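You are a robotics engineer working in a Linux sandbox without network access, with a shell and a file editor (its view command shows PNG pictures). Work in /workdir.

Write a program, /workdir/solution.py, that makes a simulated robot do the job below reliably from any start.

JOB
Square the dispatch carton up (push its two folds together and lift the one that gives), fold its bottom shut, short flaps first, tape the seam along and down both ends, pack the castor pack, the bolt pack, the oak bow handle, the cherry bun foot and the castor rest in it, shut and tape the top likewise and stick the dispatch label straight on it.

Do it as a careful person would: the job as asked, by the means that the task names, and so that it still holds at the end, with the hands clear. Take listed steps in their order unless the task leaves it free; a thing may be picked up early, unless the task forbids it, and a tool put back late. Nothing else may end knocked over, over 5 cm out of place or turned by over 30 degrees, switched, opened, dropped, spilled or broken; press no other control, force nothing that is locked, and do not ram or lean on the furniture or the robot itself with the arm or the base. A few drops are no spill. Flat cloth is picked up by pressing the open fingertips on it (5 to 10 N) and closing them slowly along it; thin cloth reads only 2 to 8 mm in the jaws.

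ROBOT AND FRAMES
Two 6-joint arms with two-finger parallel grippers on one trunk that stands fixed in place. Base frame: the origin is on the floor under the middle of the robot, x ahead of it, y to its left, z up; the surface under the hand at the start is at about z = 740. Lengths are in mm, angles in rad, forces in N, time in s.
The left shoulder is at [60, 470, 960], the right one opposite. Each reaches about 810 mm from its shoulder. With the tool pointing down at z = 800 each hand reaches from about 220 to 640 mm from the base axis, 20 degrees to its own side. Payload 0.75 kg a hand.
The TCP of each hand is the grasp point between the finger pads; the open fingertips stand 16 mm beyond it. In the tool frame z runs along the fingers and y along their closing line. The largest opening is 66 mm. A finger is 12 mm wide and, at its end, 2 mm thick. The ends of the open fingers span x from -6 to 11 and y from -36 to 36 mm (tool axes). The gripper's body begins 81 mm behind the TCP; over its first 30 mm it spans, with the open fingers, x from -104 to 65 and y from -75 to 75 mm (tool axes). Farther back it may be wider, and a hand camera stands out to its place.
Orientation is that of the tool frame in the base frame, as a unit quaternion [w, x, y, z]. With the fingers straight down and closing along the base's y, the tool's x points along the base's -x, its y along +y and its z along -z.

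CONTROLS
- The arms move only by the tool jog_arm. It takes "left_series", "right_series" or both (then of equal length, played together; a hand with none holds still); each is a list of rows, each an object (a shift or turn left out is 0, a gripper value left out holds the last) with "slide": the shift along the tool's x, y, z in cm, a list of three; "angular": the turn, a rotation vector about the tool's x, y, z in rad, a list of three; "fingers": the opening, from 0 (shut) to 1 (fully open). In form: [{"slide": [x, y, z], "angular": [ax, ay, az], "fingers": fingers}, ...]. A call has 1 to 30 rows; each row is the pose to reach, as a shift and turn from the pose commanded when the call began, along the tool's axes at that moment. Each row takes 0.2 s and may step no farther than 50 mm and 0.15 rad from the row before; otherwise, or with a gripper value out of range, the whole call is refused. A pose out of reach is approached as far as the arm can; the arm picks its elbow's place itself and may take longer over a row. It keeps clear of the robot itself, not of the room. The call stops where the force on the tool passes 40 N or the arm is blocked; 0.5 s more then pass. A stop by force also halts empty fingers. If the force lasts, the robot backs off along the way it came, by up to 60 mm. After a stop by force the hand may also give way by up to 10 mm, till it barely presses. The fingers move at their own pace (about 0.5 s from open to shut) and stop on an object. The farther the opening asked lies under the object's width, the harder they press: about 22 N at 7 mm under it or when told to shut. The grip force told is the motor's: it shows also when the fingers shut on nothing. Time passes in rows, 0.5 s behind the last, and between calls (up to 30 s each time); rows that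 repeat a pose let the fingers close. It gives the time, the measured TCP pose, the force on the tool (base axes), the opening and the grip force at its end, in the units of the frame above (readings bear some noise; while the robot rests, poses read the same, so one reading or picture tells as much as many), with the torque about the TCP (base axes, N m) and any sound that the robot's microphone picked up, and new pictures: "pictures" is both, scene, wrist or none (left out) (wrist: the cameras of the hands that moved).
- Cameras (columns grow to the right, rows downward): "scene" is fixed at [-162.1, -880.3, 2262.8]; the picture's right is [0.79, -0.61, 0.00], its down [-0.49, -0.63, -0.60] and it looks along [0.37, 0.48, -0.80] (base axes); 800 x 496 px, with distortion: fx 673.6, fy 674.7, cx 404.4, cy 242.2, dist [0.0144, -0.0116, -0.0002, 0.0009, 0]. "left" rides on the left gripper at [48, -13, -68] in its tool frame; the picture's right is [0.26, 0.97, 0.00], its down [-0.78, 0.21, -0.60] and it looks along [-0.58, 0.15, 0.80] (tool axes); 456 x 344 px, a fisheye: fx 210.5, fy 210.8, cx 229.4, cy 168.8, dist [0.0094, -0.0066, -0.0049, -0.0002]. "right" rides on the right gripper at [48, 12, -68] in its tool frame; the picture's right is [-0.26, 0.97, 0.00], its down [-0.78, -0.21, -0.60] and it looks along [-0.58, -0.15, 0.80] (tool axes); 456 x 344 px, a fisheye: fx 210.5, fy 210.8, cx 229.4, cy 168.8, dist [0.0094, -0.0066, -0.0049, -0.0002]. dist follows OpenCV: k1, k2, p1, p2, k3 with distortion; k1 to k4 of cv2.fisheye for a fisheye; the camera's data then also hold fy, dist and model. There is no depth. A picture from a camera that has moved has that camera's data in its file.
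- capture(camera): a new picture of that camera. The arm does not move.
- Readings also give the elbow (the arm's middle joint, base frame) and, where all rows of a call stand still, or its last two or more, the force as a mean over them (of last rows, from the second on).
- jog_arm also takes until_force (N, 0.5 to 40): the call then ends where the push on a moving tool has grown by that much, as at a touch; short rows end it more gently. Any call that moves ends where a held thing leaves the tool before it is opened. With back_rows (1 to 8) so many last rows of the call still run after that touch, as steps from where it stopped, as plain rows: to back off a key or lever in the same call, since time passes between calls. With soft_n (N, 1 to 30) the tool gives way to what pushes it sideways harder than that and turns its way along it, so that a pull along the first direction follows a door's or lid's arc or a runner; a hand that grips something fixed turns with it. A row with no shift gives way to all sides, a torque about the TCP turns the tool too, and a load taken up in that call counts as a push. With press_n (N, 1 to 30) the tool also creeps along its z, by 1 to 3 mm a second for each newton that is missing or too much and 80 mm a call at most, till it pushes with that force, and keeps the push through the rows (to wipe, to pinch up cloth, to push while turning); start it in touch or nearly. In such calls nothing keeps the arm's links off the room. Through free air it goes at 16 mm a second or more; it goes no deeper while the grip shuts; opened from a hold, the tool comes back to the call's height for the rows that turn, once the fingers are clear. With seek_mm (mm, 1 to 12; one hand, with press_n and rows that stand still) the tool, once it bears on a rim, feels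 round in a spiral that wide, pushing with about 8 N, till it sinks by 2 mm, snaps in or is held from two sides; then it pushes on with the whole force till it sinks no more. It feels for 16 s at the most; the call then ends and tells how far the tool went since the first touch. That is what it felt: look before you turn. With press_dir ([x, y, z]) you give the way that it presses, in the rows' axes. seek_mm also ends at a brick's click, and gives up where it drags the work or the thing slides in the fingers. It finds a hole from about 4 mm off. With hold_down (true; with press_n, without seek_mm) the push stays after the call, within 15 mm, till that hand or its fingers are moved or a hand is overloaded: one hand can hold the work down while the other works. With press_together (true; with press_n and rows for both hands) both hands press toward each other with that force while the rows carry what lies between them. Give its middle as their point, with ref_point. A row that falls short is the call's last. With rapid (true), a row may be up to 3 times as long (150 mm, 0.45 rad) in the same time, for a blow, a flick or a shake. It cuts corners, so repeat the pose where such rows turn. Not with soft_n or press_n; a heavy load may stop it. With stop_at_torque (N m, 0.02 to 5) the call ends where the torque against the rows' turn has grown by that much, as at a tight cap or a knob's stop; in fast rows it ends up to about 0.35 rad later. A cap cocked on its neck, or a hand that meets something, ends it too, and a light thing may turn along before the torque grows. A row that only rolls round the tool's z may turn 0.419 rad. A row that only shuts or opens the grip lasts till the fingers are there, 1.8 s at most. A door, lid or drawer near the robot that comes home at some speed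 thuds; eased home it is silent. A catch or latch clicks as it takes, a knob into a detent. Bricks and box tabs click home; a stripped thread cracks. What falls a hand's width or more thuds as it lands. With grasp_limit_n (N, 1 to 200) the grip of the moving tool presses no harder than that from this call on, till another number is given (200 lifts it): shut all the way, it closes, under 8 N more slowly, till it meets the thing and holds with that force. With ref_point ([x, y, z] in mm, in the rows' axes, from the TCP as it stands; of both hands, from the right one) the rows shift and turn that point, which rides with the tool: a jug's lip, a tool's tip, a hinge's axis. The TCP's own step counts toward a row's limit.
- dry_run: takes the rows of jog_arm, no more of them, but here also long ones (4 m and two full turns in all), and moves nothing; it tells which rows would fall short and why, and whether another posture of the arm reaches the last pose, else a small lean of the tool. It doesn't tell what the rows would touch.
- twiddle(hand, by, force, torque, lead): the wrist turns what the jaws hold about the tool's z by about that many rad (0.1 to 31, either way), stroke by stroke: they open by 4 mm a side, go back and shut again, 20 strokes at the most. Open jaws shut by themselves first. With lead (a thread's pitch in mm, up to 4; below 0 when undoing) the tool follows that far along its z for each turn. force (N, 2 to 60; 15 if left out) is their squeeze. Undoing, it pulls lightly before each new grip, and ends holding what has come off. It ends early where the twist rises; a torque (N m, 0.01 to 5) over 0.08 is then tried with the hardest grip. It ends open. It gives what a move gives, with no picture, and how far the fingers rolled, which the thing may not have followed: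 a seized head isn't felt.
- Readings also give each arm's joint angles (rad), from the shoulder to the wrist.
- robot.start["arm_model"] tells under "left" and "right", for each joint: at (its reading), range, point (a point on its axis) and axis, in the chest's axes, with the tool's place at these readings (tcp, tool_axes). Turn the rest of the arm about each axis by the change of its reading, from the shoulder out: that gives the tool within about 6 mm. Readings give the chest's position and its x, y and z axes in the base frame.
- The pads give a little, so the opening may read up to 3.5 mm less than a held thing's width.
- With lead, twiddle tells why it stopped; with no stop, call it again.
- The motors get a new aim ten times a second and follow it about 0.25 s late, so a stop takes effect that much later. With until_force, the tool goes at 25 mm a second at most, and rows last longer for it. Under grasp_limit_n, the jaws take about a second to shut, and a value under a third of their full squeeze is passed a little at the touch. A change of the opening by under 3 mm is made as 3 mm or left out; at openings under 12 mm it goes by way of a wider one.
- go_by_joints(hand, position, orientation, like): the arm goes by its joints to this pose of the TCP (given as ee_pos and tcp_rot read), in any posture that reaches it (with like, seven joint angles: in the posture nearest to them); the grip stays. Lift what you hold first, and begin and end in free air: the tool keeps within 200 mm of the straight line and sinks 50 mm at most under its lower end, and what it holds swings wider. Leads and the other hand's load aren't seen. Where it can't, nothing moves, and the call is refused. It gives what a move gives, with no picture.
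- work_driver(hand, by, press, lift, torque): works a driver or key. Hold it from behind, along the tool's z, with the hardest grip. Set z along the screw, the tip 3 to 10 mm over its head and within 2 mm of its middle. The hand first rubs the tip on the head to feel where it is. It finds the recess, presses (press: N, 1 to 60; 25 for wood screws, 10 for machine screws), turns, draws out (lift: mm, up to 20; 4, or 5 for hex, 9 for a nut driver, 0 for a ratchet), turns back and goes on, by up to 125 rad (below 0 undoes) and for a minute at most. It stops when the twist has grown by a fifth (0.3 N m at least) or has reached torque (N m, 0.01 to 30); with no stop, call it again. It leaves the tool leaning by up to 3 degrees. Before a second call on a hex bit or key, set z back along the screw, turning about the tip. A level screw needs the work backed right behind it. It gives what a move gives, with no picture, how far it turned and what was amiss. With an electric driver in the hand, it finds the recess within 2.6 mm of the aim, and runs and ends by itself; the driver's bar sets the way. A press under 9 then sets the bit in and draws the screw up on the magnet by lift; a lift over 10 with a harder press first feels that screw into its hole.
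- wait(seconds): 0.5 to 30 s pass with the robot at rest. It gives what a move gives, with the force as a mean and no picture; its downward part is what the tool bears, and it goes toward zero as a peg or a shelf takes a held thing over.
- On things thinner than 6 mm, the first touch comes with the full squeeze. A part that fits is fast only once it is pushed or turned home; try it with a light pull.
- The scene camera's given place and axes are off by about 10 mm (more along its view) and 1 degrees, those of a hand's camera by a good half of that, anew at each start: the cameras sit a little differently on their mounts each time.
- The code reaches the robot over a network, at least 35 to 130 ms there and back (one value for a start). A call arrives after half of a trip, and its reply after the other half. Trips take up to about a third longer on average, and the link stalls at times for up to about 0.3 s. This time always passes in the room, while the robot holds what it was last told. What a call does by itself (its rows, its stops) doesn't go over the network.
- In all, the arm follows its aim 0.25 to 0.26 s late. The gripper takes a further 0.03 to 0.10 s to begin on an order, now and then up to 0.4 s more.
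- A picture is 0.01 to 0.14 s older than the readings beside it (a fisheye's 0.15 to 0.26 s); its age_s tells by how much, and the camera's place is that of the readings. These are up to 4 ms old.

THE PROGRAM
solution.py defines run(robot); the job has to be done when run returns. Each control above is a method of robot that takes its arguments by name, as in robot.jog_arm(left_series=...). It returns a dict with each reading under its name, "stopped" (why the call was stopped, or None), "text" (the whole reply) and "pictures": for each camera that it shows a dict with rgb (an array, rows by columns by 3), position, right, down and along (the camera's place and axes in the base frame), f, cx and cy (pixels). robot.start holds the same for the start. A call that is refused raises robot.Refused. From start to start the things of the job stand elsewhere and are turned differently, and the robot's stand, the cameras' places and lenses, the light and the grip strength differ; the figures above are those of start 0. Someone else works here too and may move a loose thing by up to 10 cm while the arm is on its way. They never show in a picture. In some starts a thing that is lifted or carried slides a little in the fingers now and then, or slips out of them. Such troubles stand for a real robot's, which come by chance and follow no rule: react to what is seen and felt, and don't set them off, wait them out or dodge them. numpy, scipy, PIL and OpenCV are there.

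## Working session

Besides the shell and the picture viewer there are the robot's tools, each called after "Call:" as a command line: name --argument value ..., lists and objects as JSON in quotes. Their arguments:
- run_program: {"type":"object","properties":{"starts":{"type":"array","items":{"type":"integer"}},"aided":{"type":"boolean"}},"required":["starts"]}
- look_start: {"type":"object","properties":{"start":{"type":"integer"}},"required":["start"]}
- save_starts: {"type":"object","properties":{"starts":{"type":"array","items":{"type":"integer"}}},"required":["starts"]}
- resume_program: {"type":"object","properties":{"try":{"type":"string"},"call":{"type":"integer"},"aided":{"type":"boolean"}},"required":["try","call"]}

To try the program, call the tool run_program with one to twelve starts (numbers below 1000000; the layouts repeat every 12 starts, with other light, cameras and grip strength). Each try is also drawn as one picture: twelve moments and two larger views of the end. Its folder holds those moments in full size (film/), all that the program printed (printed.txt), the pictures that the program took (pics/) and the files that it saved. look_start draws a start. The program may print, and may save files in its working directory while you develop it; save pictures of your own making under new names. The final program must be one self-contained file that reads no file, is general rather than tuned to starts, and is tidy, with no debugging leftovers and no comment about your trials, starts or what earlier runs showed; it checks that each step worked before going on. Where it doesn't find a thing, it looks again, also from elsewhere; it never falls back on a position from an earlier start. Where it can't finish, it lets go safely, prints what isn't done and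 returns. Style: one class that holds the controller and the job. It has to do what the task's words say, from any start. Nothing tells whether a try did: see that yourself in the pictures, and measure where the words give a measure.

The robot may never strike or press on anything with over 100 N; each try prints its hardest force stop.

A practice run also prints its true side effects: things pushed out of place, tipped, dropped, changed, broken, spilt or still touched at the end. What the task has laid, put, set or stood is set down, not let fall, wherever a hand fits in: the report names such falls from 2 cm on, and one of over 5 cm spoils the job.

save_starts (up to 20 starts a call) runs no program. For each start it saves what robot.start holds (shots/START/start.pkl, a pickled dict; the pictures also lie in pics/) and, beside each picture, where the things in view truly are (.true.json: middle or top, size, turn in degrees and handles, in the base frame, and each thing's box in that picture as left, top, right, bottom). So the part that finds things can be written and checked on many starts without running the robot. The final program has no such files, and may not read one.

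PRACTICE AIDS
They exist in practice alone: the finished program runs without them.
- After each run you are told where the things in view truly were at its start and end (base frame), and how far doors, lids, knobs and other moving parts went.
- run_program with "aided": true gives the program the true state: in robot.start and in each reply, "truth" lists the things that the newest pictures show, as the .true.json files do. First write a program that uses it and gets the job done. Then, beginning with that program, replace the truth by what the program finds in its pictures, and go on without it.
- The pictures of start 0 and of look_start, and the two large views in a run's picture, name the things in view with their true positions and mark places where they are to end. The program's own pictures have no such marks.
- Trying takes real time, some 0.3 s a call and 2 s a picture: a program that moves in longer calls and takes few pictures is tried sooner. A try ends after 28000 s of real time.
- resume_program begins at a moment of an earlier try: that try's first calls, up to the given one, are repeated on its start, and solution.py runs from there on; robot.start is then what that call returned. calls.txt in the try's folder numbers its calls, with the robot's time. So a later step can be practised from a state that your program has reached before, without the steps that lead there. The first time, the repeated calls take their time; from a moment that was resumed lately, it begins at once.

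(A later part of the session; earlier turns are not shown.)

```bash
cd /workdir; sed -n 900,1340p solution.py
```

```text
                    target[:2] = np.clip(flat[:2] - 85 * Rz(flat[2])[:2, 1], (360, -100), (520, 10))
            flat = self.calibrate_from(views)
            if flat is not None:
                return flat
        raise Trouble("the flat carton was not found")

    # ------------------------------------------------------------ looking

    def sight(self, h):
        view = self.look(h)
        return dict(self.camera(view), mask=self.clear_part(view))

    def peek(self, target, eyes, up=15):
        """Pictures of a target from each hand's eye point, or from as near to it as the arm gets."""
        def merit(h, way):
            room = gap(way[0] + HAND_OUTLINE @ way[1].T, self.box, self.bulk)
            return self.posture(h, [way])[0] - 0.1 * way[1][2, 2] + min(0, room - 40) / 50

        def pose(h):
            for nearer in range(0, 121, 30):
                eye = eyes[h] + nearer * unit((shoulder(h) - eyes[h]) * (1, 1, 0))
                way = max((self.view_pose(h, target, eye, head, up) for head in range(-135, 136, 15)),
                          key=lambda way: merit(h, way))
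                if self.posture(h, [way])[2] > 0:
                    break
            return way

        self.swing({h: [(*pose(h), self.goal[h][2] if self.holds(h) else FULL_OPEN)] for h in eyes}, hold=1)
        return [self.sight(h) for h in eyes]

    def match_box(self, cams, roll, bends):
        """The pose at which the carton in a given state suits the pictures best, and how well."""
        def model(x):
            return carton(x, roll, bends)

        best = (np.r_[self.box, self.rack], 0)
        for span, turn in ((30, 8), (120, 32)):
            x = search(cams, model, np.r_[self.box, self.rack], TAN, span, np.linspace(-turn, turn, 9))
            x = search(cams, model, x, TAN, 18, (-4, -2, 0, 2, 4))
            loose = 0.1 if bends[0, 1] > 80 else 10
            best = max(best, fit(cams, model, x, TAN, vec(30, 30, 10, loose)), key=lambda b: b[1])
            if best[1] > 0.7:
                break
        return best

    def expect(self, roll, end=0, bends=None):
        """Note the state that a step is about to give the carton; the next look has to confirm it."""
        self.former = self.former or (self.roll, self.bends.copy())
        self.roll = roll
        if bends:
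            self.bends[end] = bends

    def fit_box(self, cams):
        """Bring what is known of the carton into line with pictures; tells whether they show it."""
        state = self.roll, self.bends
        x, share = self.match_box(cams, *state)
        if self.former and share < 0.85:
            other, rival = self.match_box(cams, *self.former)
            if rival > share + 0.03:
                x, share, state = other, rival, self.former
        if share > 0.55:
            self.box, self.rack, (self.roll, self.bends), self.former = x[:3], x[3], state, None
        return share > 0.55

    def find_box(self):
        """Look at the carton with the empty hands; tells whether it is as and where it was expected."""
        box, roll, bends = self.box, self.roll, self.bends.copy()
        if self.gun_rest and self.holds("right") and norm(self.goal["right"][0] - self.gun_park[0]) > 5:
            self.stand_aside("left")
            self.swing({"right": [self.gun_park]})
        for back, side, high in ((70, 200, 170), (20, 260, 120), (120, 240, 200)):
            top = vec(*np.clip(self.box[:2], (350, -110), (480, 60)), TABLE + self.bulk[2])
            eyes = {h: top + vec(-back, side * SIDE[h], high) for h in HANDS if not self.holds(h)}
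            if self.fit_box(self.peek(top - self.bulk[2] / 2 * Z, eyes)):
                return self.roll == roll and (self.bends == bends).all() and norm(self.box[:2] - box[:2]) < 22
        raise Trouble("the carton is not where and how it should be")

    # ------------------------------------------------------------ squaring up

    def at_fold(self, y, z, lean, push=(0, 0), opening=0):
        """The right-hand fingertip on the line along which the flat carton is pushed."""
        C = Rz(self.flat[2])
        tip = vec(-25, y + opening / 2 * cosd(lean), z + opening / 2 * sind(lean))
        return at_tip(vec(*self.flat[:2], TABLE) + C @ tip, C @ Rx(lean) @ DOWN, opening, C @ vec(0, *push))

    def on_line(self, h):
        return (Rz(-self.flat[2]) @ (self.tip(h) - vec(*self.flat[:2], TABLE)))[1:]

    def look_for_flat(self, angles):
        for back, high in ((110, 1100), (60, 1060), (150, 1140)):
            middle = vec(*self.flat[:2], TABLE) - 60 * Rz(self.flat[2]) @ Y
            eyes = {h: vec(middle[0] - back, middle[1] + 190 * SIDE[h], high) for h in HANDS}
            cams = self.peek(middle, eyes)
            flat, share = max((self.locate(cams, flat_solids, np.r_[self.flat[:3], angle], TAN, 120, 24)
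                               for angle in angles), key=lambda found: found[1])
            if share > 0.65:
                self.flat = flat
                return
        raise Trouble("the carton was not found")

    def make_room(self):
        """Rake the flat carton's right end nearer where the tape roll is in the right hand's way,
        or where that arm would be too soft to push."""
        h, roll = "right", gun_solids(self.find_gun())[0].mean(0)
        for _ in range(3):
            C, origin = Rz(self.flat[2]), vec(*self.flat[:2], TABLE)
            x, y, _ = C.T @ (roll - origin)
            far = max((82 - x) * (np.hypot(x + 25, min(0, y + 365)) < 66),
                      55 * (self.give(h, self.at_fold(-290, 8, 20), C @ Y) > 3))
            if not far:
                return
            R = leaning(self.flat[2] + 10, 22)
            ways = [at_tip(origin + C @ vec(along, -245, up), R, 0, (0, 0, -push)) for along, up, push in (
                (160, 110, 0), (160, 20, 0), (160, 2, 0), (155, 2, 2), (160 - far, 2, 2), (170 - far, 8, 0),
                (170 - far, 110, 0))]
            self.swing({h: ways})
            self.move({h: ways[1:]}, step=15)
            self.look_for_flat([2])

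    def brace(self):
        """Set the left fingertip down behind the left fold, after easing aside what lies there."""
        at, high = self.at_fold, 100 + WIDTH * sind(self.flat[3])
        for _ in range(3):
            self.swing({"left": [at(135, 100, -8), at(128, 0, -30)], "right": [at(-303, high, 20)]}, hold=1)
            flat, share = self.locate([self.sight(h) for h in HANDS], flat_solids, self.flat, TAN, 30, 0)
            if share > 0.3 and norm(flat[:2] - self.flat[:2]) < 14:
                break
            self.look_for_flat([self.flat[3]])
        if self.flat[3] < 8:
            self.move({"left": [at(112, 50, 12), at(112, 16, 12), at(138, 14, 12), at(142, 6, 12), at(172, 6, 12)],
                       "right": [at(-301, 20, 20)]}, step=20)
        self.move({"left": [at(134, 8, -14)]}, step=20)
        self.move({"left": [at(130, 4, -20), at(128, 2, -30), at(128, 0, -30, (0, -4))]}, step=8)
        if self.on_line("left")[1] > 6:
            raise Trouble("the left fingertip did not come down on the table")

    def break_folds(self, force, height):
        """Push the two folds together and lift the right one."""
        at = self.at_fold
        self.move({"right": [at(-300, 4, 20), at(-300, 2, 20), at(-300, 0, 20, (0, -4))]}, step=8)
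        stop, low = self.on_line("left"), self.on_line("right")[1] + height
        self.move({"left": [at(*stop, -30, (0, -0.7 * force))], "right": [at(-300, low, 20)]}, step=10)
        fold = stop[0] - 413
        left, right = (min(share * force, 60 / self.give(h, self.goal[h], Rz(self.flat[2]) @ Y))
                       for h, share in zip(HANDS, (0.8, 1)))
        self.move({"left": [at(*stop, -30, (-left, -0.7 * force))],
                   "right": [at(fold, low, 20), at(fold, low, 20, (right, 0)),
                             at(fold + 2, 25, 16, (right, 1)), at(fold + 5, 45, 2, (right, 1))]}, step=8)
        if self.on_line("left")[0] - self.on_line("right")[0] < 390 or self.on_line("right")[1] < 30:
            raise Trouble("the folds did not give")
        self.flat[:2] += Rz(self.flat[2])[:2, 1] * (self.on_line("left")[0] - 123)

        def raised(angle, push, lean):
            return at(-125 - WIDTH * cosd(angle), 7 + WIDTH * sind(angle), lean, (push, 0))

        self.move({"left": [at(123, stop[1], -30, (-8, -9))],
                   "right": [raised(25, 11, 15), raised(40, 9, 25)]}, step=15)
        if not 360 < self.on_line("left")[0] - self.on_line("right")[0] < 388:
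            raise Trouble("the fold did not come up")
        self.move({"left": [at(123, stop[1], -30, (-6, -8))], "right": [raised(55, 3, 30)]}, step=15)
        self.move({"left": [at(123, stop[1], -30, (-2, -4))],
                   "right": [raised(40, 2, 25), raised(20, 0, 15), at(-305, 70, 12), at(-305, 100, 12)]}, step=20)
        self.flat[3] = 15

    def bend_folds(self):
        """Hook the raised fold and take it over the top and well past square, for it springs back."""
        at, lean, first = self.at_fold, 12, self.flat[3] - 3
        low = self.on_line("left")[1]

        def hook(angle, push=(0, 0), slid=0, up=0, back=0):
            angle = max(angle, first)
            tipped = np.interp(angle, [110, 160], [lean, 0])
            hang = FULL_OPEN * sind(tipped)
            y = -LENGTH / 2 - WIDTH * cosd(angle) - BOARD * min(1, 1 / np.tan(np.radians(angle / 2)))
            y += hang * (np.tan(np.radians(tipped)) - np.tan(np.radians(max(0, angle - 90))))
            return at(y + slid - back, 7 + WIDTH * sind(angle) - hang + up, tipped, push, FULL_OPEN)

        shift = max(range(0, -171, -10), key=lambda slid: -abs(self.flat[1] + slid + 70) / 1000 + min(
            self.posture("left", [at(123 + slid, 0, -42)])[0], self.posture("right", [hook(133, slid=slid)])[0]))
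        self.move({"right": [hook(0, up=60, back=15), hook(0, back=15), hook(0)]}, step=20)
        self.move({"left": [at(123, low, -30, (-6, -6))],
                   "right": [hook(13, (8, 0)), hook(20, (8, 0)), hook(40, (7, 0)), hook(55, (6, -1))]}, step=15)
        self.move({"left": [at(123, low + 4, -30, (-4, 0))], "right": [hook(58, (4, -3))]}, step=8)
        slides = [(62, 0.4 * shift), (70, 0.8 * shift), (80, 0.95 * shift), (90, shift)]
        self.move({"left": [at(123 + slid, low + 4, -30 if angle < 75 else -42, (-4, 0)) for angle, slid in slides],
                   "right": [hook(angle, (4, -3), slid) for angle, slid in slides]}, step=15)
        self.move({"right": [hook(90, (2, -8), shift)]}, step=15)
        self.move({"left": [at(150 + shift, 30, -42), at(210 + shift, 100, -42), at(200, 150, -30)]})
        self.move({"right": [hook(angle, (0, -5), shift) for angle in np.linspace(90, 133, 6)]}, step=20)
        self.call("wait", seconds=15)
        self.move({"right": [hook(angle, (0, -2), shift) for angle in (125, 115, 105, 97)]
                   + [hook(95, slid=shift, up=40, back=15), hook(95, slid=shift - 60, up=70)]}, step=25)
        self.flat[:2] += Rz(self.flat[2])[:2, 1] * shift

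    def square_up(self):
        self.flat = np.r_[self.calibrate(), 2]
        self.make_room()
        for force, height in ((20, 8), (23, 6), (23, 10), (21, 7), (23, 8)):
            try:
                self.brace()
                if self.flat[3] < 8:
                    self.break_folds(force, height)
                self.bend_folds()
                self.box, self.roll = self.flat[:3] + (0, 0, 90), 90
                self.find_box()
                if abs(self.rack) < 12:
                    return
            except Trouble:
                self.draw_back()
            self.roll = None
            self.look_for_flat((2, 16, 45, 75))
        raise Trouble("the carton did not stay square")

    # ------------------------------------------------------------ carrying the carton

    def both(self, *ways, **options):
        """Move through waypoints that are each given for the same hands."""
        return self.move({h: [w[h] for w in ways] for h in ways[0]}, **options)

    def carry(self, stages, spot, tilt, opening, bearing=110, force=7):
        """Press both hands on the end walls, at a spot (across, up), and take the carton through
        stages (middle, heading, roll about the seam, push downward). The hands turn with the
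        carton, but not beyond a bearing."""
        def hand(h, spin, stage, force=0, out=0, up=0):
            middle, head, roll, down = stage
            a, b, c = (Rz(head) @ Rx(roll)).T
            inward = -SIDE[h] * a
            R = axes(inward * cosd(tilt) + c * sind(tilt), spin * np.cross(c, inward))
            R = Rz(min(0, bearing - head)) @ R
            tip = middle - inward * (LENGTH / 2 + 3 + out) + spot[0] * b + spot[1] * c + up * Z
            return at_tip(tip, R, opening, force * inward - down * Z)

        def route(h, spin):
            return [hand(h, spin, stages[0], out=35, up=50)] + [hand(h, spin, stage) for stage in stages]

        def merit(h, spin):
            lowest = min((p + HAND_OUTLINE @ R.T)[:, 2].min() for p, R, *_ in route(h, spin))
            return self.posture(h, route(h, spin))[0] + min(0, lowest - TABLE - 55) / 100

        def hands(stage, **how):
            return {h: hand(h, spins[h], stage, **how) for h in HANDS}

        spins = {h: max((1, -1), key=lambda spin: merit(h, spin)) for h in HANDS}
        self.swing({h: route(h, spins[h]) for h in HANDS})
        self.both(hands(stages[0], out=20))
        self.both(hands(stages[0]), hands(stages[0], force=force), step=10)
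        if (abs(norm((self.tip("left") - self.tip("right"))[:2]) - LENGTH - 2 * BOARD) > 16
                or max(self.pose(h)[0][2] - self.goal[h][0][2] for h in HANDS) > 20):
            raise Trouble("the hands did not meet the carton's ends")
        if stages[-1][2] != self.roll:
            self.expect(stages[-1][2] % 360)
        self.both(*[hands(stage, force=force) for stage in stages[1:-1]], step=25)
        self.both(hands(stages[-1], force=force), step=8)
        self.box = vec(*stages[-1][0][:2], stages[-1][1])
        self.both(hands(stages[-1]), hands(stages[-1], out=15), hands(stages[-1], out=30, up=40), step=15)

    def blend(self, place, k, height):
        """Middle and heading of the carton a part of the way to another place."""
        x, y, head = self.box + k * (place - self.box)
        return vec(x, y, TABLE + height), head

    def tumble(self):
        """Tip the carton a quarter turn away from the robot, over an edge that stays on the
        table, and bring it back to MIDDLE."""
        start = self.roll
        edge, spot, tilt = {90: (vec(0, -88, REACH), (52, 0), 8), 180: (vec(0, 88, REACH), (-52, 0), 8),
                            270: (vec(0, 88, -53), (-52, 42), -14)}[start]
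        pivot = vec(440, MIDDLE[1], TABLE)
        arc = [(pivot - Rz(90) @ Rx(roll) @ edge, 90, roll) for roll in range(start, start + 91, 10)]
        before, after = arc[0][0][2] - TABLE, arc[-1][0][2] - TABLE
        stages = [(*self.blend(vec(*arc[0][0][:2], 90), k, before + up), start, 0)
                  for k, up in ((0, 0), (0, 8), (0.5, 8), (1, 8))]
        stages += [(*stage, 1.5) for stage in arc]
        stages += [(vec(x, MIDDLE[1], TABLE + after + up), 90, start + 90, 0)
                   for x, up in ((arc[-1][0][0], 6), (MIDDLE[0], 6), (MIDDLE[0], 0))]
        self.carry(stages, spot, tilt, 44)
        self.find_box()

    def turn_to(self, roll):
        for _ in range(6):
            if self.roll == roll:
                return
            self.insist(self.tumble)
        raise Trouble("the carton could not be turned over")

    def shift(self, place, bearing):
        """Slide the standing carton to another place."""
        spot, tilt = (-22, 8) if self.roll else (38, -14)
        stages = [(*self.blend(place, k, CENTRE_HEIGHT[self.roll] + up), self.roll, 0)
                  for k, up in ((0, 0), (0, 8), (0.33, 8), (0.67, 8), (1, 8), (1, 0))]
        self.carry(stages, (0, spot), tilt, 0, bearing)
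        self.find_box()

    def is_at(self, place, slack=20):
        return norm(self.box[:2] - place[:2]) < slack and abs(self.box[2] - place[2]) < slack / 2.5

    def bring_to(self, place):
        for bearing in (110, 110, 100, 90, 90, 110):
            if not self.is_at(place):
                self.attempt(self.shift, place, bearing)
        if not self.is_at(place):
            raise Trouble("the carton could not be moved")

    # ------------------------------------------------------------ flaps

    def finger(self, point, R, opening=0, push=(0, 0, 0)):
        """Fingertips at a point of the standing carton's frame (along, across, up)."""
        S = Rz(self.box[2])
        return at_tip(vec(*self.box[:2], TABLE) + S @ vec(*point), S @ R, opening, S @ vec(*push))

    def fold_short_flaps(self):
        """Take both short flaps well past level, so that they spring back to it."""
        def at(angle, out=0, up=0, force=1):
            radius = np.interp(angle, [0, 90], [60, 48])
            along = LENGTH / 2 - radius * sind(angle) + 6 * cosd(angle) + out
            high = self.rim - 4 + radius * cosd(angle) + 6 * sind(angle) + up
            push = force * min(3.5, angle / 14)
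            lean = np.interp(angle, [0, 90, 140, 160], [42, 32, 15, 3])
            return {h: self.finger((SIDE[h] * along, 0, high), leaning(90 + 90 * SIDE[h], lean, -135 * SIDE[h]), 0,
                                   (-SIDE[h] * push * cosd(angle), 0, -push * sind(angle))) for h in HANDS}

        self.bring_to(MIDDLE)
        ways = [at(0, 35)] + [at(angle) for angle in range(0, 161, 10)]
        self.swing({h: [w[h] for w in ways] for h in HANDS})
        self.both(*ways[1:], step=15)
        self.call("wait", seconds=6)
        depth = max(self.on_box(self.tip(h))[2] for h in HANDS)
        self.both(at(115, force=0.5), at(90, 0, 10, 0), at(90, 20, 35, 0), at(90, 90, 110, 0), step=25)
        self.bends[self.upper, 0] = 89
        if not self.find_box() or depth > -25:
            raise Trouble("the short flaps were not creased")

    def fold_long_flaps(self):
        """The right hand holds the carton by one long flap while the left creases the other, and
        the left holds it down while the right creases its own."""
        def at(h, inward, up, angle=0, push=0):
            R = leaning(-90, 35, 90) if h == "right" else Rx(18) @ leaning(180, 30)
            return self.finger((SIDE[h] * 18, SIDE[h] * (inward - WIDTH / 2), self.rim + up), R, 0,
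                               push * vec(0, SIDE[h] * cosd(angle), -sind(angle)))

        def hold(up, opening):
            return self.finger((-25, WIDTH / 2 + 2, self.rim + 58 + up), leaning(0, 0, 180), opening)

        def crease(h):
            for way in ((8, 66, 10, 3), (28, 64, 27, 3.7), (45, 53, 45, 3.7), (57, 38, 60, 3.7), (61, 22, 75, 4)):
                self.move({h: [at(h, *way)]}, step=15)
                self.make_up(h)
            self.move({h: [at(h, 60, 6, 90, 5), at(h, 60, 5, 90, 11)]}, step=10)
            if not -12 < self.on_box(self.tip(h))[2] < 16:
                raise Trouble("a long flap did not come down flat")

        self.bring_to(BENCH)
        self.swing({"left": [at("left", -30, 125), at("left", 60, 5)], "right": [hold(70, 50), at("right", 60, 5)]})
        self.move({"left": [at("left", -25, 66)], "right": [hold(0, 50)]})
        self.grip({"right": 0}, 4)
        self.expect(self.roll, self.upper, (89, 52))
        crease("left")
        self.move({"right": [hold(0, 30)] * 2 + [hold(50, 30)] * 3 + [at("right", -35, 110), at("right", -25, 66)]})
        crease("right")
        self.call("wait", seconds=3)
        self.trim = {h: np.zeros(6) for h in HANDS}
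        self.move({h: [at(h, 55, 10, 90, 3), at(h, 35, 45), at(h, 0, 110)] for h in HANDS}, step=20)
        if not self.find_box():
            raise Trouble("the long flaps were not creased")

    # ------------------------------------------------------------ taping

    def locate(self, cams, model, x, tint, span, turn):
        """Pose of a thing on the table within a span and a turn from x, and how well it fits."""
        if self.roll is not None:
            cams = [dict(cam, mask=cam["mask"] * ~fill(cam, self.solids, 5)) for cam in cams]
        if span > 40:
            x = search(cams, model, x, tint, span, np.arange(-turn, turn + 1, 8))
        x = search(cams, model, x, tint, 30, range(-8, 9, 4))
        return fit(cams, model, x, tint, vec(20, 20, 10, 10)[:len(x)], (8, 4, 3), 5)

    def find_thing(self, name, model, tint, places):
        """Look for a thing of the table's right part at one place after the other."""
        for x, y in places:
            eye = vec(np.clip(x - 40, 330, 500), y, 1090)
            cams = self.peek(vec(x, y, TABLE + 40), {"right": eye}, 18)
            spot, share = max((self.locate(cams, model, vec(x + ahead, y, 0), tint, 120, 48)
                               for ahead in (-70, 70)), key=lambda found: found[1])
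            if share > 0.65:
                return spot
        raise Trouble(f"the {name} was not found")

    def find_gun(self):
        return self.find_thing("tape gun", gun_solids, TAN, ((450, -350), (540, -330), (380, -400), (480, -480)))

    def gun_ways(self, gun):
        """The poses that grip the lying gun's handle and raise it. Held level it would droop in a
        weak grip, so its nose stays on the table till it points well down."""
        def ways(turn):
            C, back = Rz(gun[2] + turn), max(0, gun[0] - 450)
            return [(vec(*gun[:2], TABLE) + C @ vec(-back * pitch / 50, 0, 186 * sind(pitch) + 23 * cosd(pitch) + up),
                     C @ leaning(0, 33 - pitch, 180)) for pitch, up in [*((p, 0) for p in range(0, 51, 5)), (50, 100)]]

        def merit(turn):
            _, q, margin = self.posture("right", ways(turn)[::-1])
            return min(0.1, margin) - abs(turn) / 1000 - (q is None or q[4] < 0)

        return ways(max(range(-16, 9, 4), key=merit))

    def take_gun(self):
        h, gun = "right", self.find_gun()
        ways = self.gun_ways(gun)
        self.swing({h: [(ways[0][0] + 130 * Z - 30 * X, ways[0][1], 48), *ways]}, hold=1)
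        for up in (68, 0):
            seen, share = self.locate([self.sight(h)], gun_solids, gun, TAN, 30, 0)
            if share < 0.45 or norm(seen[:2] - gun[:2]) > 15:
                raise Trouble("the tape gun is not where it was")
            if up:
                gun, ways = seen, self.gun_ways(seen)
            p, R = ways[0]
            self.move({h: [(p + up * (Z - X / 3), R)]}, step=20)
        self.grip({h: 0}, 4)
        if abs(self.width(h) - HANDLE) > 5:
            self.grip({h: 48})
            raise Trouble("the tape gun's handle was missed")
        self.gun_rest, self.gun_park = self.gun_rest or (p - 5 * X, R), ways[-1]
        self.load[h] = (5.5, R.T @ Rz(gun[2]) @ vec(55, 20, 0))
        self.hold_gun_at(GUN_GRIP)
        self.move({h: ways[1:]}, step=15)
        self.measure_gun()

    @staticmethod
    def gun_in_tool(x):
        """Place and axes of the gripped gun: x tells how far it has slid ahead and across, its
        angle to the fingers, and how far it has rocked and rolled between their pads."""
        A = Ry(x[2]) @ np.column_stack([Z, -Y, X]) @ Rz(x[3]) @ Rx(x[4])
        return A @ vec(x[0], 0, x[1]), A

    def hold_gun_at(self, x):
        p, A = self.gun_in_tool(x)
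        self.gun, self.gun_grip = (p + A @ ROLLER, A), x
        self.contact["right"], self.carried["right"] = self.gun[0], p + GUN_OUTLINE @ A.T

    def measure_gun(self, pressed=False):
        """See by its handle and the hub of its roll how the gun sits in the fingers, in which it slides
        and swivels; tells where on the carton the roller is. While pressed it also rocks in the pads."""
```

```bash
cd /workdir; sed -n 1340,1870p solution.py
```

```text
        and swivels; tells where on the carton the roller is. While pressed it also rocks in the pads."""
        def model(x):
            p, A = self.gun_in_tool(x)
            return [p + HUB @ A.T, p + STOCK @ A.T]

        if self.width("right") < HANDLE / 2:
            raise Trouble("the tape gun has slipped out")
        cam, x, best = self.seat(self.look("right")), self.gun_grip, 0.6
        cam["mask"] = lens_circle(cam) * (np.indices(cam["rgb"].shape[:2])[0] < cam["cy"] + 40)
        for ahead, swivel, rock in ((0, 0, 0), (0, 0, 7), (0, 0, -7), (0, 0, 12), (0, -10, 0), (0, 10, 0), (12, 0, 0),
                                    (0, -20, 0), (0, 20, 0)):
            seen, share = fit([cam], model, self.gun_grip + (ahead, 0, swivel, rock, 0), RED,
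                              vec(1, 0.5, 5, 2, 2 if abs(rock) > 5 else 0.1), (16, 8, 4), 3)
            if share > best:
                x, best = seen, share
            if best > 0.85:
                break
        if not pressed:
            self.hold_gun_at(np.r_[x[:4], 0])
        elif x is self.gun_grip:
            raise Trouble("the tape gun is wrenched in the hand")
        elif abs(x[3] - self.gun_grip[3]) < 6:
            self.hold_gun_at(np.r_[x[:3], self.gun_grip[3:]])
        (p, R), (place, A) = self.pose("right"), self.gun_in_tool(x)
        return self.on_box(p + R @ (place + A @ ROLLER))

    def put_gun_back(self):
        h, (p, R) = "right", self.gun_rest
        self.stand_aside("left")
        self.swing({h: [(vec(p[0], min(p[1], -365), TABLE + 230), R), (p, R)]}, hold=1)
        self.measure_gun()
        self.move({h: [(p + 40 * Z, R)]}, step=20)
        self.move({h: [(p, R)]}, step=8)
        self.forget_load(h)
        self.grip({h: 0}, 2)
        self.grip({h: 50})
        self.gun_rest = None
        self.move({h: [(p + 40 * Z - 14 * X, R), (p + 150 * Z - 30 * X, R)]}, step=20)

    def roller(self, along, up, lean, push=(0, 0), across=0):
        """The gun with its roller over the seam; it leans forward and pushes (along, up)."""
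        roller, A = self.gun
        S = Rz(self.box[2])
        R = S @ Rz(180) @ Ry(-lean) @ np.column_stack([-Z, X, -Y]) @ A.T
        p = vec(*self.box[:2], TABLE) + S @ vec(along, across, self.rim + up)
        return p - R @ roller, R, 0, S @ vec(push[0], 0, push[1])

    def roll_gun(self, *ways, step=10, across=0):
        self.move({"right": [self.roller(*way, across=across) for way in ways]}, step=step)

    def start_tape(self):
        """Roll up the first end, ever harder till the tape is heard to unwind. The gun points at
        the wall, so that the push does not rock it in the fingers."""
        for push, across in ((5, -2), (8, -6), (10, 4)):
            self.roll_gun((-165, -52, -53), step=20, across=across)
            self.roll_gun((-135, -51, -53), (-135, -50, -53, (push, 1)), across=across)
            before = len(self.heard)
            self.roll_gun((-135, -43, -53, (push, 3)), (-135, -2, -53, (push, 3)), across=across)
            if "rip" in self.heard[before:]:
                self.roll_gun((-135, 7, -40, (push - 2, 3)), (-134, 14, -20, (2, 3)))
                return
            self.roll_gun((-155, -15, -45), across=across)
            self.measure_gun()
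        raise Trouble("the tape did not take")

    def cut_tape(self):
        """Roll down the last end, where the push swivels the gun sideways, and lean it back onto
        its blade. The tape is cut when a snap is the last that is heard of it."""
        extra = np.clip(15 - 0.45 * self.now["right_finger_force"], 0, 6)   # a weak grip lets the gun give way
        low = 1.5 * extra - 50
        self.roll_gun((135, -12, 62, (-9 - extra, -2)), (135, low + 2, 62, (-9 - extra, -2)), across=-6 - extra)
        before = len(self.heard)
        for lean, push in ((52, 7), (48, 7), (44, 7), (40, 7), (36, 7), (44, 10), (50, 10), (40, 10), (34, 10),
                           (44, 13), (52, 13), (40, 13)):
            if self.heard[-1] != "snap" or (push == 7 and len(self.heard) == before):
                self.roll_gun((135, low, lean, (-push - extra, -1)), across=-6 - extra)
        self.roll_gun((165, low, 35), (170, 20, 30), step=20)
        return self.heard[-1] == "snap"

    def tape(self):
        """Up one end, along the seam and down the other end, while the left hand holds the flaps."""
        def astride(up, push=0):
            return self.finger((45 + up / 5, 0, self.rim + 6 + up), leaning(180, 33), FULL_OPEN, (0, 0, -push))

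        def aside(up, push=0):
            return self.finger((45, -62, self.rim + 4 + up), Rx(35) @ leaning(180, 25), 0, (0, 0, -push))

        def roll(*ways, step=10):
            self.roll_gun(*ways, step=step)
            return self.measure_gun(pressed=True)

        course = [self.roller(*way) for way in (
            (-185, -10, -40), (-135, -52, -53), (-120, 16, -5), (-60, 13, 20), (60, 13, 25), (140, -5, 62),
            (135, -48, 62), (170, 20, 30))]
        if abs(self.gun_grip[2] - 55) > 12 or self.posture("right", course)[2] < -0.03:
            raise Trouble("the tape gun sits badly in the hand")
        self.swing({"left": [astride(85), astride(0), aside(0)]})
        self.move({"left": [astride(50)]})
        self.make_up("left")
        self.move({"left": [astride(30, 2), astride(0, 9), astride(0, 14)]}, step=10)
        if not -10 < self.on_box(self.tip("left"))[2] < 20:
            raise Trouble("the flaps could not be held down")
        self.expect(self.roll, self.upper, (90, 90))
        self.swing({"right": course})
        self.measure_gun()
        self.start_tape()
        for up in (17, 22, 27, 32):
            if roll((-124, up, -5, (2, 0)))[2] > 8:
                break
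        if roll((-114, 13, 5, (2, -8)), (-95, 13, 15, (2, -14)), (-65, 13, 20, (2, -14)))[0] < -110:
            raise Trouble("the roller has caught on the carton's edge")
        self.move({"left": [astride(0), astride(20), aside(25), aside(5)]}, step=20)
        self.move({"left": [aside(0, 4), aside(0, 15)]}, step=10)
        roll((0, 13, 22, (2, -14)), (20, 13, 23, (2, -14)), step=15)
        roll((60, 13, 25, (2, -13)), (100, 13, 35, (2, -11)), step=15)
        self.roll_gun((114, 13, 48, (2, -7)), (126, 12, 56, (2, -5)), (135, 4, 62, (1, -4)))
        for lead in (0, 8, 16, 24, 32):
            if roll((136 + lead, -9, 62, (-1, -3)))[2] < -5:
                break
        cut = self.cut_tape()
        self.trim["left"] = np.zeros(6)
        self.move({"left": [aside(0), aside(30), aside(120)]}, step=25)
        if not cut:
            raise Trouble("the tape was not cut")

    def bare_spots(self):
        """How many spots along the seam and down both ends show in a picture, but not the tape's colour."""
        def model(x):
            return carton(np.r_[x, 0], self.roll, self.bends)

        self.find_box()
        S, top = Rz(self.box[2]), vec(*self.box[:2], TABLE + self.rim)
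        cams = self.peek(top - 60 * Z, {h: top + S @ vec(235 * SIDE[h], 40, 130) for h in HANDS}, 10)
        cams += self.peek(top, {"left": top + S @ vec(50, 40, 220)})
        spots = [(along, 0, BOARD) for along in range(-85, 86, 17)]
        spots = vec(*spots, *((side * (LENGTH / 2 + BOARD), 0, -down) for side in (-1, 1) for down in (14, 23, 32)))
        glow = np.full(len(spots), np.nan)
        for cam in cams:
            x, share = fit([cam], model, self.box, TAN, vec(8, 8, 3), (12, 6, 3))
            S, top = Rz(x[2]), vec(*x[:2], TABLE + self.rim)
            uv = project(cam, top + (spots[:, None] + np.outer((-45, -8, 8, 45), Y)) @ S.T)
            red, blue = (sample(tinted(cam["rgb"], tint), uv) for tint in (X, Z))
            colour = (red - blue) / (red + blue + 1)
            faces = (spots[:, 2] > 0) | (spots[:, 0] * ((cam["p"] - top) @ S[:, 0]) > LENGTH ** 2 / 3)
            seen = faces & (sample(cam["mask"], uv, 0) > 0).all(1)
            glow = np.fmax(glow, np.where(seen, colour[:, 1:3].min(1) - colour[:, ::3].mean(1), np.nan))
        return int(np.sum(glow < 0.08))

    # ------------------------------------------------------------ packing

    def fit_item(self, cams, item, x, span):
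        def model(x):
            return lying(item.shape, x)

        middle = vec(*x[:2], TABLE + item.size[2] / 2)
        cams = [cam for cam in cams if sample(cam["mask"], project(cam, middle[None]))[0] > 0.5] or cams
        x = search(cams, model, x, item.tint, span, [0] if item.round else range(0, 180, 12))
        scale = min(cam["f"] / norm(cam["p"] - middle) for cam in cams)
        reaches = np.unique(np.maximum(scale * vec(0, 3.5, 7, 14), 3).round())[::-1]
        x, share = fit(cams, model, x, item.tint, vec(20, 20, 0.1 if item.round else 20), reaches, 4)
        return x, share - 0.1 / len(cams) ** 2

    def spot_item(self, cams, item):
        """The place on the table that looks most like an item, and how well it fits."""
        spots = grid(np.arange(200, 800, 8), np.arange(-150, 620, 8), [TABLE + 25])
        spots = spots[[gap(spot[None], self.box, self.bulk) > 15 and norm(spot - shoulder("left")) < 840
                       for spot in spots]]
        ring, score = lathe((item.size[0] / 2 + 14, 0))[::2], 0
        for cam in cams:
            image = tinted(cam["rgb"], item.tint, 2)
            around = np.percentile(sample(image, project(cam, spots[:, None] + ring)), 65, axis=1)
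            score = np.maximum(score, sample(image * cam["mask"], project(cam, spots)) - np.maximum(around, 0))
        found = [(None, 0)]
        while len(found) < 9 and score.max() > 22:
            peak = spots[score.argmax()]
            score[np.linalg.norm(spots - peak, axis=1) < 45] = 0
            found.append(self.fit_item(cams, item, np.r_[peak[:2], 0], item.size[0] / 2))
        return max(found, key=lambda f: f[1])

    def survey(self, items):
        """Look over the table's left part till the first of these items is found."""
        cams = []
        for target, eye in (((430, 330), (390, 330, 1100)), ((600, 260), (500, 260, 1080)),
                            ((350, 250), (330, 300, 1060)), ((480, 450), (420, 430, 1080)),
                            ((620, 80), (500, 180, 1100)), ((250, 120), (280, 220, 1080))):
            cam, = self.peek(vec(*target, TABLE), {"left": vec(*eye)}, 18)
            cams.append(dict(cam, mask=cam["mask"] * ~fill(cam, self.solids, 5)))
            if len(cams) < 2:
                continue
            for item in items:
                spot, share = self.spot_item(cams, item)
                self.spots[item.name] = spot if share > 0.62 - 0.03 * len(cams) else None
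            if self.spots[items[0].name] is not None:
                return

    def best_grasp(self, item, spot):
        """How good the best grasp of an item is, its two poses above and round the item, and where
        the middle of the item's underside then lies in the tool."""
        high = 10 + min(12, item.size[2] / 3)
        others = [(self.spots[other.name], other.size * (0.5, 0.5, 1)) for other in ITEMS
                  if other is not item and self.spots.get(other.name) is not None]
        options = []
        for head in spot[2] + np.arange(0, 360, 20 if item.round else 180):
            for side in (0,) if item.round else (0, -12, 12):
                R = Rz(head) @ Rx(side) @ leaning(0, item.lean)
                p = vec(*spot[:2], TABLE + high) - 6 * R[:, 2]
                ways, hand = [(p - 75 * R[:, 2], R), (p, R)], p + HAND_OUTLINE @ R.T
                room = min([20, gap(hand, self.box, self.bulk), *(gap(hand, *other) for other in others)])
                merit = self.posture("left", ways)[0]
                options.append((merit - abs(side) / 200 + (room - 20) / 100, merit > 0.03, ways))
        _, possible, ways = max(options, key=lambda option: option[0] + option[1])
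        return possible, ways, 6 * Z - high * leaning(0, item.lean)[2]

    def pull_closer(self, item, spot, far):
        """Bring an item from the edge of the reach to where the hand can take it from above: a pack
        that lies crosswise is raked by its far edge, anything else is gripped."""
        h, out = "left", heading(spot[:2] - shoulder("left")[:2])
        askew = 0 if item.round else wrap(spot[2] - out, 180)
        rake = item.size[1] > 30 and abs(askew) > 50
        turn = wrap(askew + 90, 180) if rake else askew - np.clip(askew, -30, 30) * (item.size[1] < 30)
        ahead, back = Rz(out + turn) @ X, -far * Rz(out) @ X
        tip = vec(*spot[:2], TABLE + 12) + rake * (ahead * (item.size[1] / 2 + 4) + (item.size[2] - 12) * Z)
        for lean in range(12, 41, 2):
            R = Rz(out + turn) @ Rx(-min(10, lean - 12) * sind(turn)) @ leaning(0, lean)
            if self.posture(h, [at_tip(tip + 45 * Z, R), at_tip(tip, R)])[0] > 0.05:
                break
        opening, push = (36, -4 * Z) if rake else (FULL_OPEN, None)
        self.swing({h: [at_tip(tip + 90 * Z - 25 * ahead, R, opening), at_tip(tip, R), at_tip(tip + back, R)]})
        self.move({h: [at_tip(tip + 45 * Z, R)]}, step=20)
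        self.move({h: [at_tip(tip, R, opening, push)]}, step=12)
        if not rake:
            self.grip({h: 0}, 6, grasp_limit_n=GENTLE)
        self.move({h: [at_tip(tip + back, R, None, push)]}, step=12)
        self.grip({h: opening})
        self.move({h: [at_tip(tip + back + 90 * Z, R)]}, step=20)
        return spot + back

    def pick(self, item):
        """Take an item from the table."""
        h, spot = "left", self.spots[item.name]
        for _ in range(5):
            possible, ways, _ = self.best_grasp(item, spot)
            if not possible:
                home = unit(shoulder(h) * (1, 1, 0) - spot * (1, 1, 0))
                far = next((far for far in range(10, 200, 10) if self.best_grasp(item, spot + far * home)[0]), 150)
                spot = self.pull_closer(item, spot, far + 15)
                continue
            self.swing({h: [(*ways[0], FULL_OPEN), ways[1]]}, hold=1)
            before = spot
            spot, share = self.fit_item([self.sight(h)], item, spot, 36)
            if share < 0.45:
                raise Trouble(f"the {item.name} is not where it was")
            possible, (above, (p, R)), sole = self.best_grasp(item, spot)
            if possible and norm(spot[:2] - before[:2]) < 15 and norm(rotvec(R @ self.goal[h][1].T)) < 1:
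                break
        else:
            raise Trouble(f"the {item.name} is out of reach")
        self.move({h: [above, (p, R)]}, step=15)
        if self.pose(h)[0][2] > p[2] + 8:
            raise Trouble(f"a finger came down on the {item.name}")
        self.grip({h: 0}, 6, grasp_limit_n=GENTLE)
        if abs(self.width(h) - item.grip) > 7:
            self.grip({h: FULL_OPEN})
            raise Trouble(f"the {item.name} was not gripped properly")
        self.carried[h] = sole + grid([-55, 55], [-25, 25], [0])
        self.move({h: [(p + 60 * Z, R)]}, step=15)

    def stow(self, item):
        """Set the held item down in the carton. The gripper's rail has to stay in the middle of the
        opening, so the hand tilts to reach the sides."""
        h, (along, across, base), half = "left", item.place, item.size[1] / 2
        sole = self.carried[h].mean(0)
        rail = vec(0, 0, -96) - sole
        tilt = min(range(36), key=lambda t: abs(norm(rail) * sind(t) + half * (1 - cosd(t)) - abs(across)))

        def way(k, up):
            R = Rx(k * tilt * np.sign(across)) @ leaning(180, 24 + k * (lean - 24))
            bottom = vec(k * along, -(R @ rail)[1], FLOOR + base + half * sind(tilt) + up)
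            return self.finger(bottom + R @ (TIP * Z - sole), R, None)

        def shove(across, up):
            return self.finger((along, across, FLOOR + up), Rx(across / 2.1) @ leaning(180, 20))

        over, lean = self.rim + FLAP + 20 - base, item.lean
        p, R = self.goal[h][:2]
        home = shoulder(h)[:2] - p[:2]
        self.move({h: [(vec(*(p[:2] + unit(home) * max(0, norm(home) - 480)), way(0, over)[0][2]), R)]}, step=25)
        if not self.fit_box([self.sight("right")]):
            self.find_box()
        while lean < item.lean + 10 and self.posture(h, [way(1, 95 - base), way(1, -3)])[2] < 0.04:
            lean += 2
        self.swing({h: [way(0, over)[:2], way(1, 0)]})
        self.move({h: [way(1, 95 - base)]}, step=15)
        self.make_up(h)
        self.move({h: [way(1, 15)]}, step=10)
        width = self.width(h)
        if width < item.grip - 8:
            raise Trouble(f"the {item.name} has slipped out")
        with suppress(Trouble):         # touching down can shift the item in the fingers, which ends the move
            self.move({h: [way(1, -3)]}, step=10)
        self.grip({h: min(FULL_OPEN, width + 12)})
        self.forget_load(h)
        self.packed += 1
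        p, R = self.goal[h][:2]
        self.move({h: [(p - 32 * R[:, 2], R), way(1, 50)]}, step=15)
        if item.shoved_to:
            edge = item.shoved_to + half + 6
            self.move({h: [shove(*at) for at in ((20, 60), (60, 50), (60, 16), (edge, 16), (edge + 12, 50))]}, step=12)
        self.move({h: [way(1, 95 - base), way(0, over)]}, step=15)
        self.trim[h] = np.zeros(6)

    def pack_next(self):
        """Pack the first of the items that are left. One that has slipped out over the carton and
        is nowhere on the table is in the carton."""
        h, done, over = "left", self.packed, False
        item = ITEMS[done]
        for attempt in range(6):
            try:
                if not self.holds(h):
                    if attempt or self.spots.get(item.name) is None:
                        self.survey(ITEMS[done:])
                    if self.spots[item.name] is None:
                        self.packed += int(over)
                        break
                    self.pick(item)
                self.stow(item)
            except Trouble:
                over = gap(self.tip(h)[None], self.box, self.bulk + 100 * Z) < 0
                self.draw_back()
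                if self.width(h) < item.grip - 8:
                    self.forget_load(h)
                self.find_box()
            if self.packed > done:
                break
        if self.packed == done:
            raise Trouble(f"the {item.name} could not be packed")
        self.spots[item.name] = None

    def pack(self):
        self.bring_to(MIDDLE)
        while self.packed < len(ITEMS):
            self.pack_next()
        self.grip({"left": FULL_OPEN}, 1, grasp_limit_n=200)
        self.find_box()

    # ------------------------------------------------------------ the label

    def find_label(self):
        spot = self.find_thing("label", label_solids, WHITE, ((540, -500), (660, -460), (420, -530), (560, -390)))
        eye = vec(min(spot[0] - 70, 620), spot[1], 1010)
        cams = self.peek(vec(*spot[:2], LABEL_HEIGHT), {"right": eye}, 18)
        closer, share = self.locate(cams, label_solids, spot, WHITE, 30, 0)
        return closer if share > 0.65 else spot

    @staticmethod
    def peeling(spot, roll):
        """The way to pinch the end of the label that sticks out of its feeder, and to peel it off."""
        ahead, R = Rz(spot[2]) @ X, leaning(spot[2], np.interp(spot[0], (430, 450), (51, 62)), roll)
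        tip = vec(*spot[:2], LABEL_HEIGHT) - (LABEL[0] / 2 - PINCH) * ahead
        return [at_tip(tip + along * ahead + up * Z, R, opening) for along, up, opening in (
            (-32, 70, 36), (-25, 7, 36), (0, 4, 36), (4, 16, 0), (50, 85, 0), (50, 150, 0))]

    def laying(self, roll, aside=0, skew=0):
        """The way to lay the label down from its free end on, and to draw the fingers off it."""
        R = Ry(32) @ Rz(-skew) @ Ry(-32) @ leaning(0, 58, roll)
        return [self.finger((along, LABEL_ACROSS - aside, self.rim + up), R, opening)
                for along, up, opening in ((-12, 100, 0), (-12, 68, 0), (-25, 51, 0), (-35, 32, 0),
                                           (-41, 11, 0), (-43, 11, 9), (-85, 16, 9), (-100, 70, 9))]

    def measure_label(self):
        """By how far the label over the carton hangs aside and askew in the right hand's fingers."""
        def model(x):
            return [block(*LABEL, 0.5) @ (S @ Ry(43) @ Rz(x[2])).T + vec(*x[:2], middle[2])]

        S, cams = Rz(self.box[2]), [self.sight("left")]
        middle = self.tip("right") + S @ vec(30, 0, -27)
        x = search(cams, model, np.r_[middle[:2], 0], WHITE, 24, range(-24, 25, 4))
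        x, share = fit(cams, model, x, WHITE, vec(10, 10, 10), (12, 6, 3), 4)
        if share < 0.3:
            self.forget_load("right")
            raise Trouble("the label is not in the fingers")
        return (x[:2] - middle[:2]) @ S[:2, 1] - (LABEL[0] / 2 - PINCH) * sind(x[2]), x[2]

    def take_label(self):
        h, spot = "right", self.find_label()
        roll = max((90, -90), key=lambda roll: min(
            self.posture(h, way)[0] for way in (self.peeling(spot, roll), self.laying(roll))))
        ways = self.peeling(spot, roll)
        self.swing({h: ways})
        self.move({h: ways[1:2]}, step=20)
        self.make_up(h, (1, 1, 1))
        self.move({h: ways[2:3]}, step=10)
        self.grip({h: 0}, 4)
        self.move({h: ways[3:]}, step=10)
        self.trim[h] = np.zeros(6)
        self.carried[h], self.label_roll = grid([-38, 38], [-30, 30], [TIP + 80]), roll

    def dab(self, along, up=0, push=0, opening=0):
        return self.finger((along, LABEL_ACROSS, self.rim + 5 + up), leaning(180, 36), opening, (0, 0, -push))

    def dabs(self, spots, opening):
        return [self.dab(along, *way, opening) for along in spots for way in ((12, 0), (0, 0), (0, 8), (0, 0), (12, 0))]

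    def lay_label(self):
        """The left hand presses the free end down and holds it while the right one lets go."""
        dab = self.dab
        self.swing({"right": self.laying(self.label_roll), "left": [dab(100, 105, 0, FULL_OPEN), dab(30), dab(-45)]},
                   hold=1)
        self.make_up("right", (1, 1, 1))
        ways = self.laying(self.label_roll, *self.measure_label())
        self.move({"right": ways[1:5]}, step=10)
        self.move({"left": [dab(40, 25)]}, step=20)
        self.make_up("left")
        self.move({"left": self.dabs((45, 25), 0) + [dab(5, 15), dab(5), dab(5, 0, 8)]}, step=12)
        self.label_laid = True
        self.forget_load("right")
        self.grip({"right": 9})
        self.move({"right": ways[5:]}, step=10)
        self.move({"left": [dab(5), dab(5, 30)]}, step=12)

    def rub_label(self):
        ways = self.dabs((-15, -32, -48), 0) + self.dabs((-48, -24, 0, 24, 48), 54) + [self.dab(60, 90, 0, 54)]
        self.swing({"left": [self.dab(5, 30), self.dab(-48), self.dab(48)]})
        self.move({"left": ways}, step=12)
        self.trim = {h: np.zeros(6) for h in HANDS}

    def label_skew(self):
        """By how many degrees the label on the carton lies askew."""
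        def model(x):
            return lying([block(*LABEL, 0.5)], x, TABLE + self.rim + BOARD)

        self.find_box()
        place = self.finger((0, LABEL_ACROSS, self.rim), DOWN)[0] - TIP * Z
        cams = self.peek(place, {"left": place + vec(-20, 60, 210)})
        x = search(cams, model, np.r_[place[:2], self.box[2]], WHITE, 60, range(-40, 41, 8))
        x, share = fit(cams, model, x, WHITE, vec(20, 20, 10), (8, 4, 3), 5)
        if share < 0.5:
            self.label_laid = False
            raise Trouble("the label is not on the carton")
        return abs(x[2] - self.box[2])

    # ------------------------------------------------------------ the job

    def shut(self):
        """Fold the upper end of the standing carton shut, short flaps first."""
        self.insist(self.fold_short_flaps)
        self.insist(self.fold_long_flaps)

    def lay_tape(self):
        self.return_gun()
        self.bring_to(BENCH)
        self.take_gun()
        self.find_box()
        if not self.is_at(BENCH, 40):
            raise Trouble("the carton has moved")
        self.tape()

    def return_gun(self):
        if not self.gun_rest:
            return
        if self.width("right") < HANDLE / 2 or not self.holds("right"):
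            self.forget_load("right")
            self.take_gun()
        self.put_gun_back()

    def seal(self):
        """Tape the upper end, and go over it again where that has left gaps."""
        for _ in range(3):
            self.insist(self.lay_tape, tries=4)
            self.insist(self.return_gun)
            if not self.insist(self.bare_spots):
                return
        self.flaws.append(f"the tape on the {('bottom', 'top')[self.upper]} has gaps")

    def close_bottom(self):
        self.turn_to(180)
        self.shut()

    def turn_over(self):
        self.bring_to(MIDDLE)
        self.turn_to(0)

    def put_label_on(self):
        if not self.holds("right"):
            self.bring_to(DESK)
        if not self.label_laid:
            if not self.holds("right"):
                self.take_label()
            self.find_box()
            self.lay_label()
        self.rub_label()
        return self.label_skew()

    def label(self):
        if self.insist(self.put_label_on) > 8:
            self.flaws.append("the label lies askew")

    def let_go(self):
        """Put down what the hands hold, as well as can be, and take them clear."""
        self.draw_back()
        try:
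            if self.gun_rest and self.width("right") > HANDLE / 2:
                self.put_gun_back()
            if self.holds("left"):
                sole, R = self.carried["left"].mean(0), leaning(0, 12)
                ways = [(vec(400, 330, TABLE + up) - R @ sole, R) for up in (150, 0)]
                self.swing({"left": ways})
                self.move({"left": ways[1:]}, step=10)
            self.grip({h: FULL_OPEN for h in HANDS})
        except Trouble:
            pass
        self.draw_back()

    def run(self):
        steps = (("square the carton up", self.square_up), ("fold its bottom shut", self.close_bottom),
                 ("tape the bottom", self.seal), ("stand it upright", self.turn_over), ("pack it", self.pack),
                 ("fold its top shut", self.shut), ("tape the top", self.seal), ("label it", self.label))
        for k, (_, step) in enumerate(steps):
            try:
                step()
            except Trouble as trouble:
                self.let_go()
                self.flaws.append(f"stopped because {trouble}; still to do: {', '.join(s for s, _ in steps[k:])}")
                break
        print(f"Not done: {'; '.join(self.flaws)}." if self.flaws else "The carton is packed, taped and labelled.")


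def run(robot):
    CartonJob(robot).run()
```

```bash
cd /workdir; head -5 runs/103_start72/calls.txt | cut -c1-300; for d in runs/103_start*; do echo $d $(wc -l < $d/calls.txt) $(grep -c -i -E 'left the|held thing|stopped' $d/calls.txt); done; grep -n capture runs/103_start72/calls.txt | awk '{print $1,$2,$3,$4,$5,$6,$7,$8}' | cut -c1-100 | tail -70; ls runs/103_start72/film
```

```text
1 0.9 s go_by_joints
2 1.9 s go_by_joints
3 6.0 s jog_arm
4 6.1 s capture
5 6.2 s capture
runs/103_start72 399 0
runs/103_start73 397 0
runs/103_start74 384 0
runs/103_start75 390 0
runs/103_start76 427 0
runs/103_start77 383 0
runs/103_start78 418 0
runs/103_start79 392 0
runs/103_start80 394 0
runs/103_start81 406 0
runs/103_start82 392 0
runs/103_start83 401 0
103:103 213.4 s capture    
105:105 215.2 s capture    
109:109 224.2 s capture    
111:111 225.4 s capture    
116:116 235.9 s capture    
122:122 245.7 s capture    
124:124 249.7 s capture    
128:128 255.7 s capture    
130:130 258.2 s capture    
133:133 262.9 s capture    
142:142 278.9 s capture    
149:149 292.8 s capture    
150:150 293.0 s capture    
152:152 296.0 s capture    
153:153 296.2 s capture    
155:155 301.0 s capture    
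163:163 318.9 s capture    
164:164 319.1 s capture    
173:173 341.1 s capture    
174:174 341.2 s capture    
183:183 365.3 s capture    
184:184 365.4 s capture    
186:186 368.6 s capture    
188:188 370.5 s capture    
190:190 381.8 s capture    
195:195 390.6 s capture    
204:204 409.0 s capture    
209:209 417.4 s capture    
219:219 439.2 s capture    
224:224 449.8 s capture    
233:233 467.4 s capture    
242:242 479.1 s capture    
247:247 487.7 s capture    
256:256 503.4 s capture    
258:258 505.4 s capture    
260:260 509.6 s capture    
262:262 513.4 s capture    
267:267 522.2 s capture    
277:277 539.1 s capture    
278:278 539.3 s capture    
284:284 563.3 s capture    
285:285 563.4 s capture    
293:293 583.8 s capture    
294:294 583.9 s capture    
314:314 618.5 s capture    
315:315 618.6 s capture    
317:317 621.8 s capture    
319:319 627.4 s capture    
321:321 629.1 s capture    
325:325 638.0 s capture    
327:327 639.1 s capture    
332:332 650.3 s capture    
338:338 660.1 s capture    
340:340 664.1 s capture    
344:344 670.3 s capture    
346:346 672.8 s capture    
349:349 677.4 s capture    
358:358 693.3 s capture    
365:365 705.7 s capture    
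366:366 705.9 s capture    
368:368 709.4 s capture    
369:369 709.5 s capture    
371:371 714.1 s capture    
373:373 717.0 s capture    
375:375 719.1 s capture    
382:382 738.0 s capture    
385:385 746.2 s capture    
396:396 778.7 s capture    
397:397 778.8 s capture    
399:399 783.2 s capture    
00_0s.png
01_27s.png
02_54s.png
03_102s.png
04_141s.png
05_189s.png
06_237s.png
07_301s.png
08_384s.png
09_530s.png
10_655s.png
11_783s.png
```

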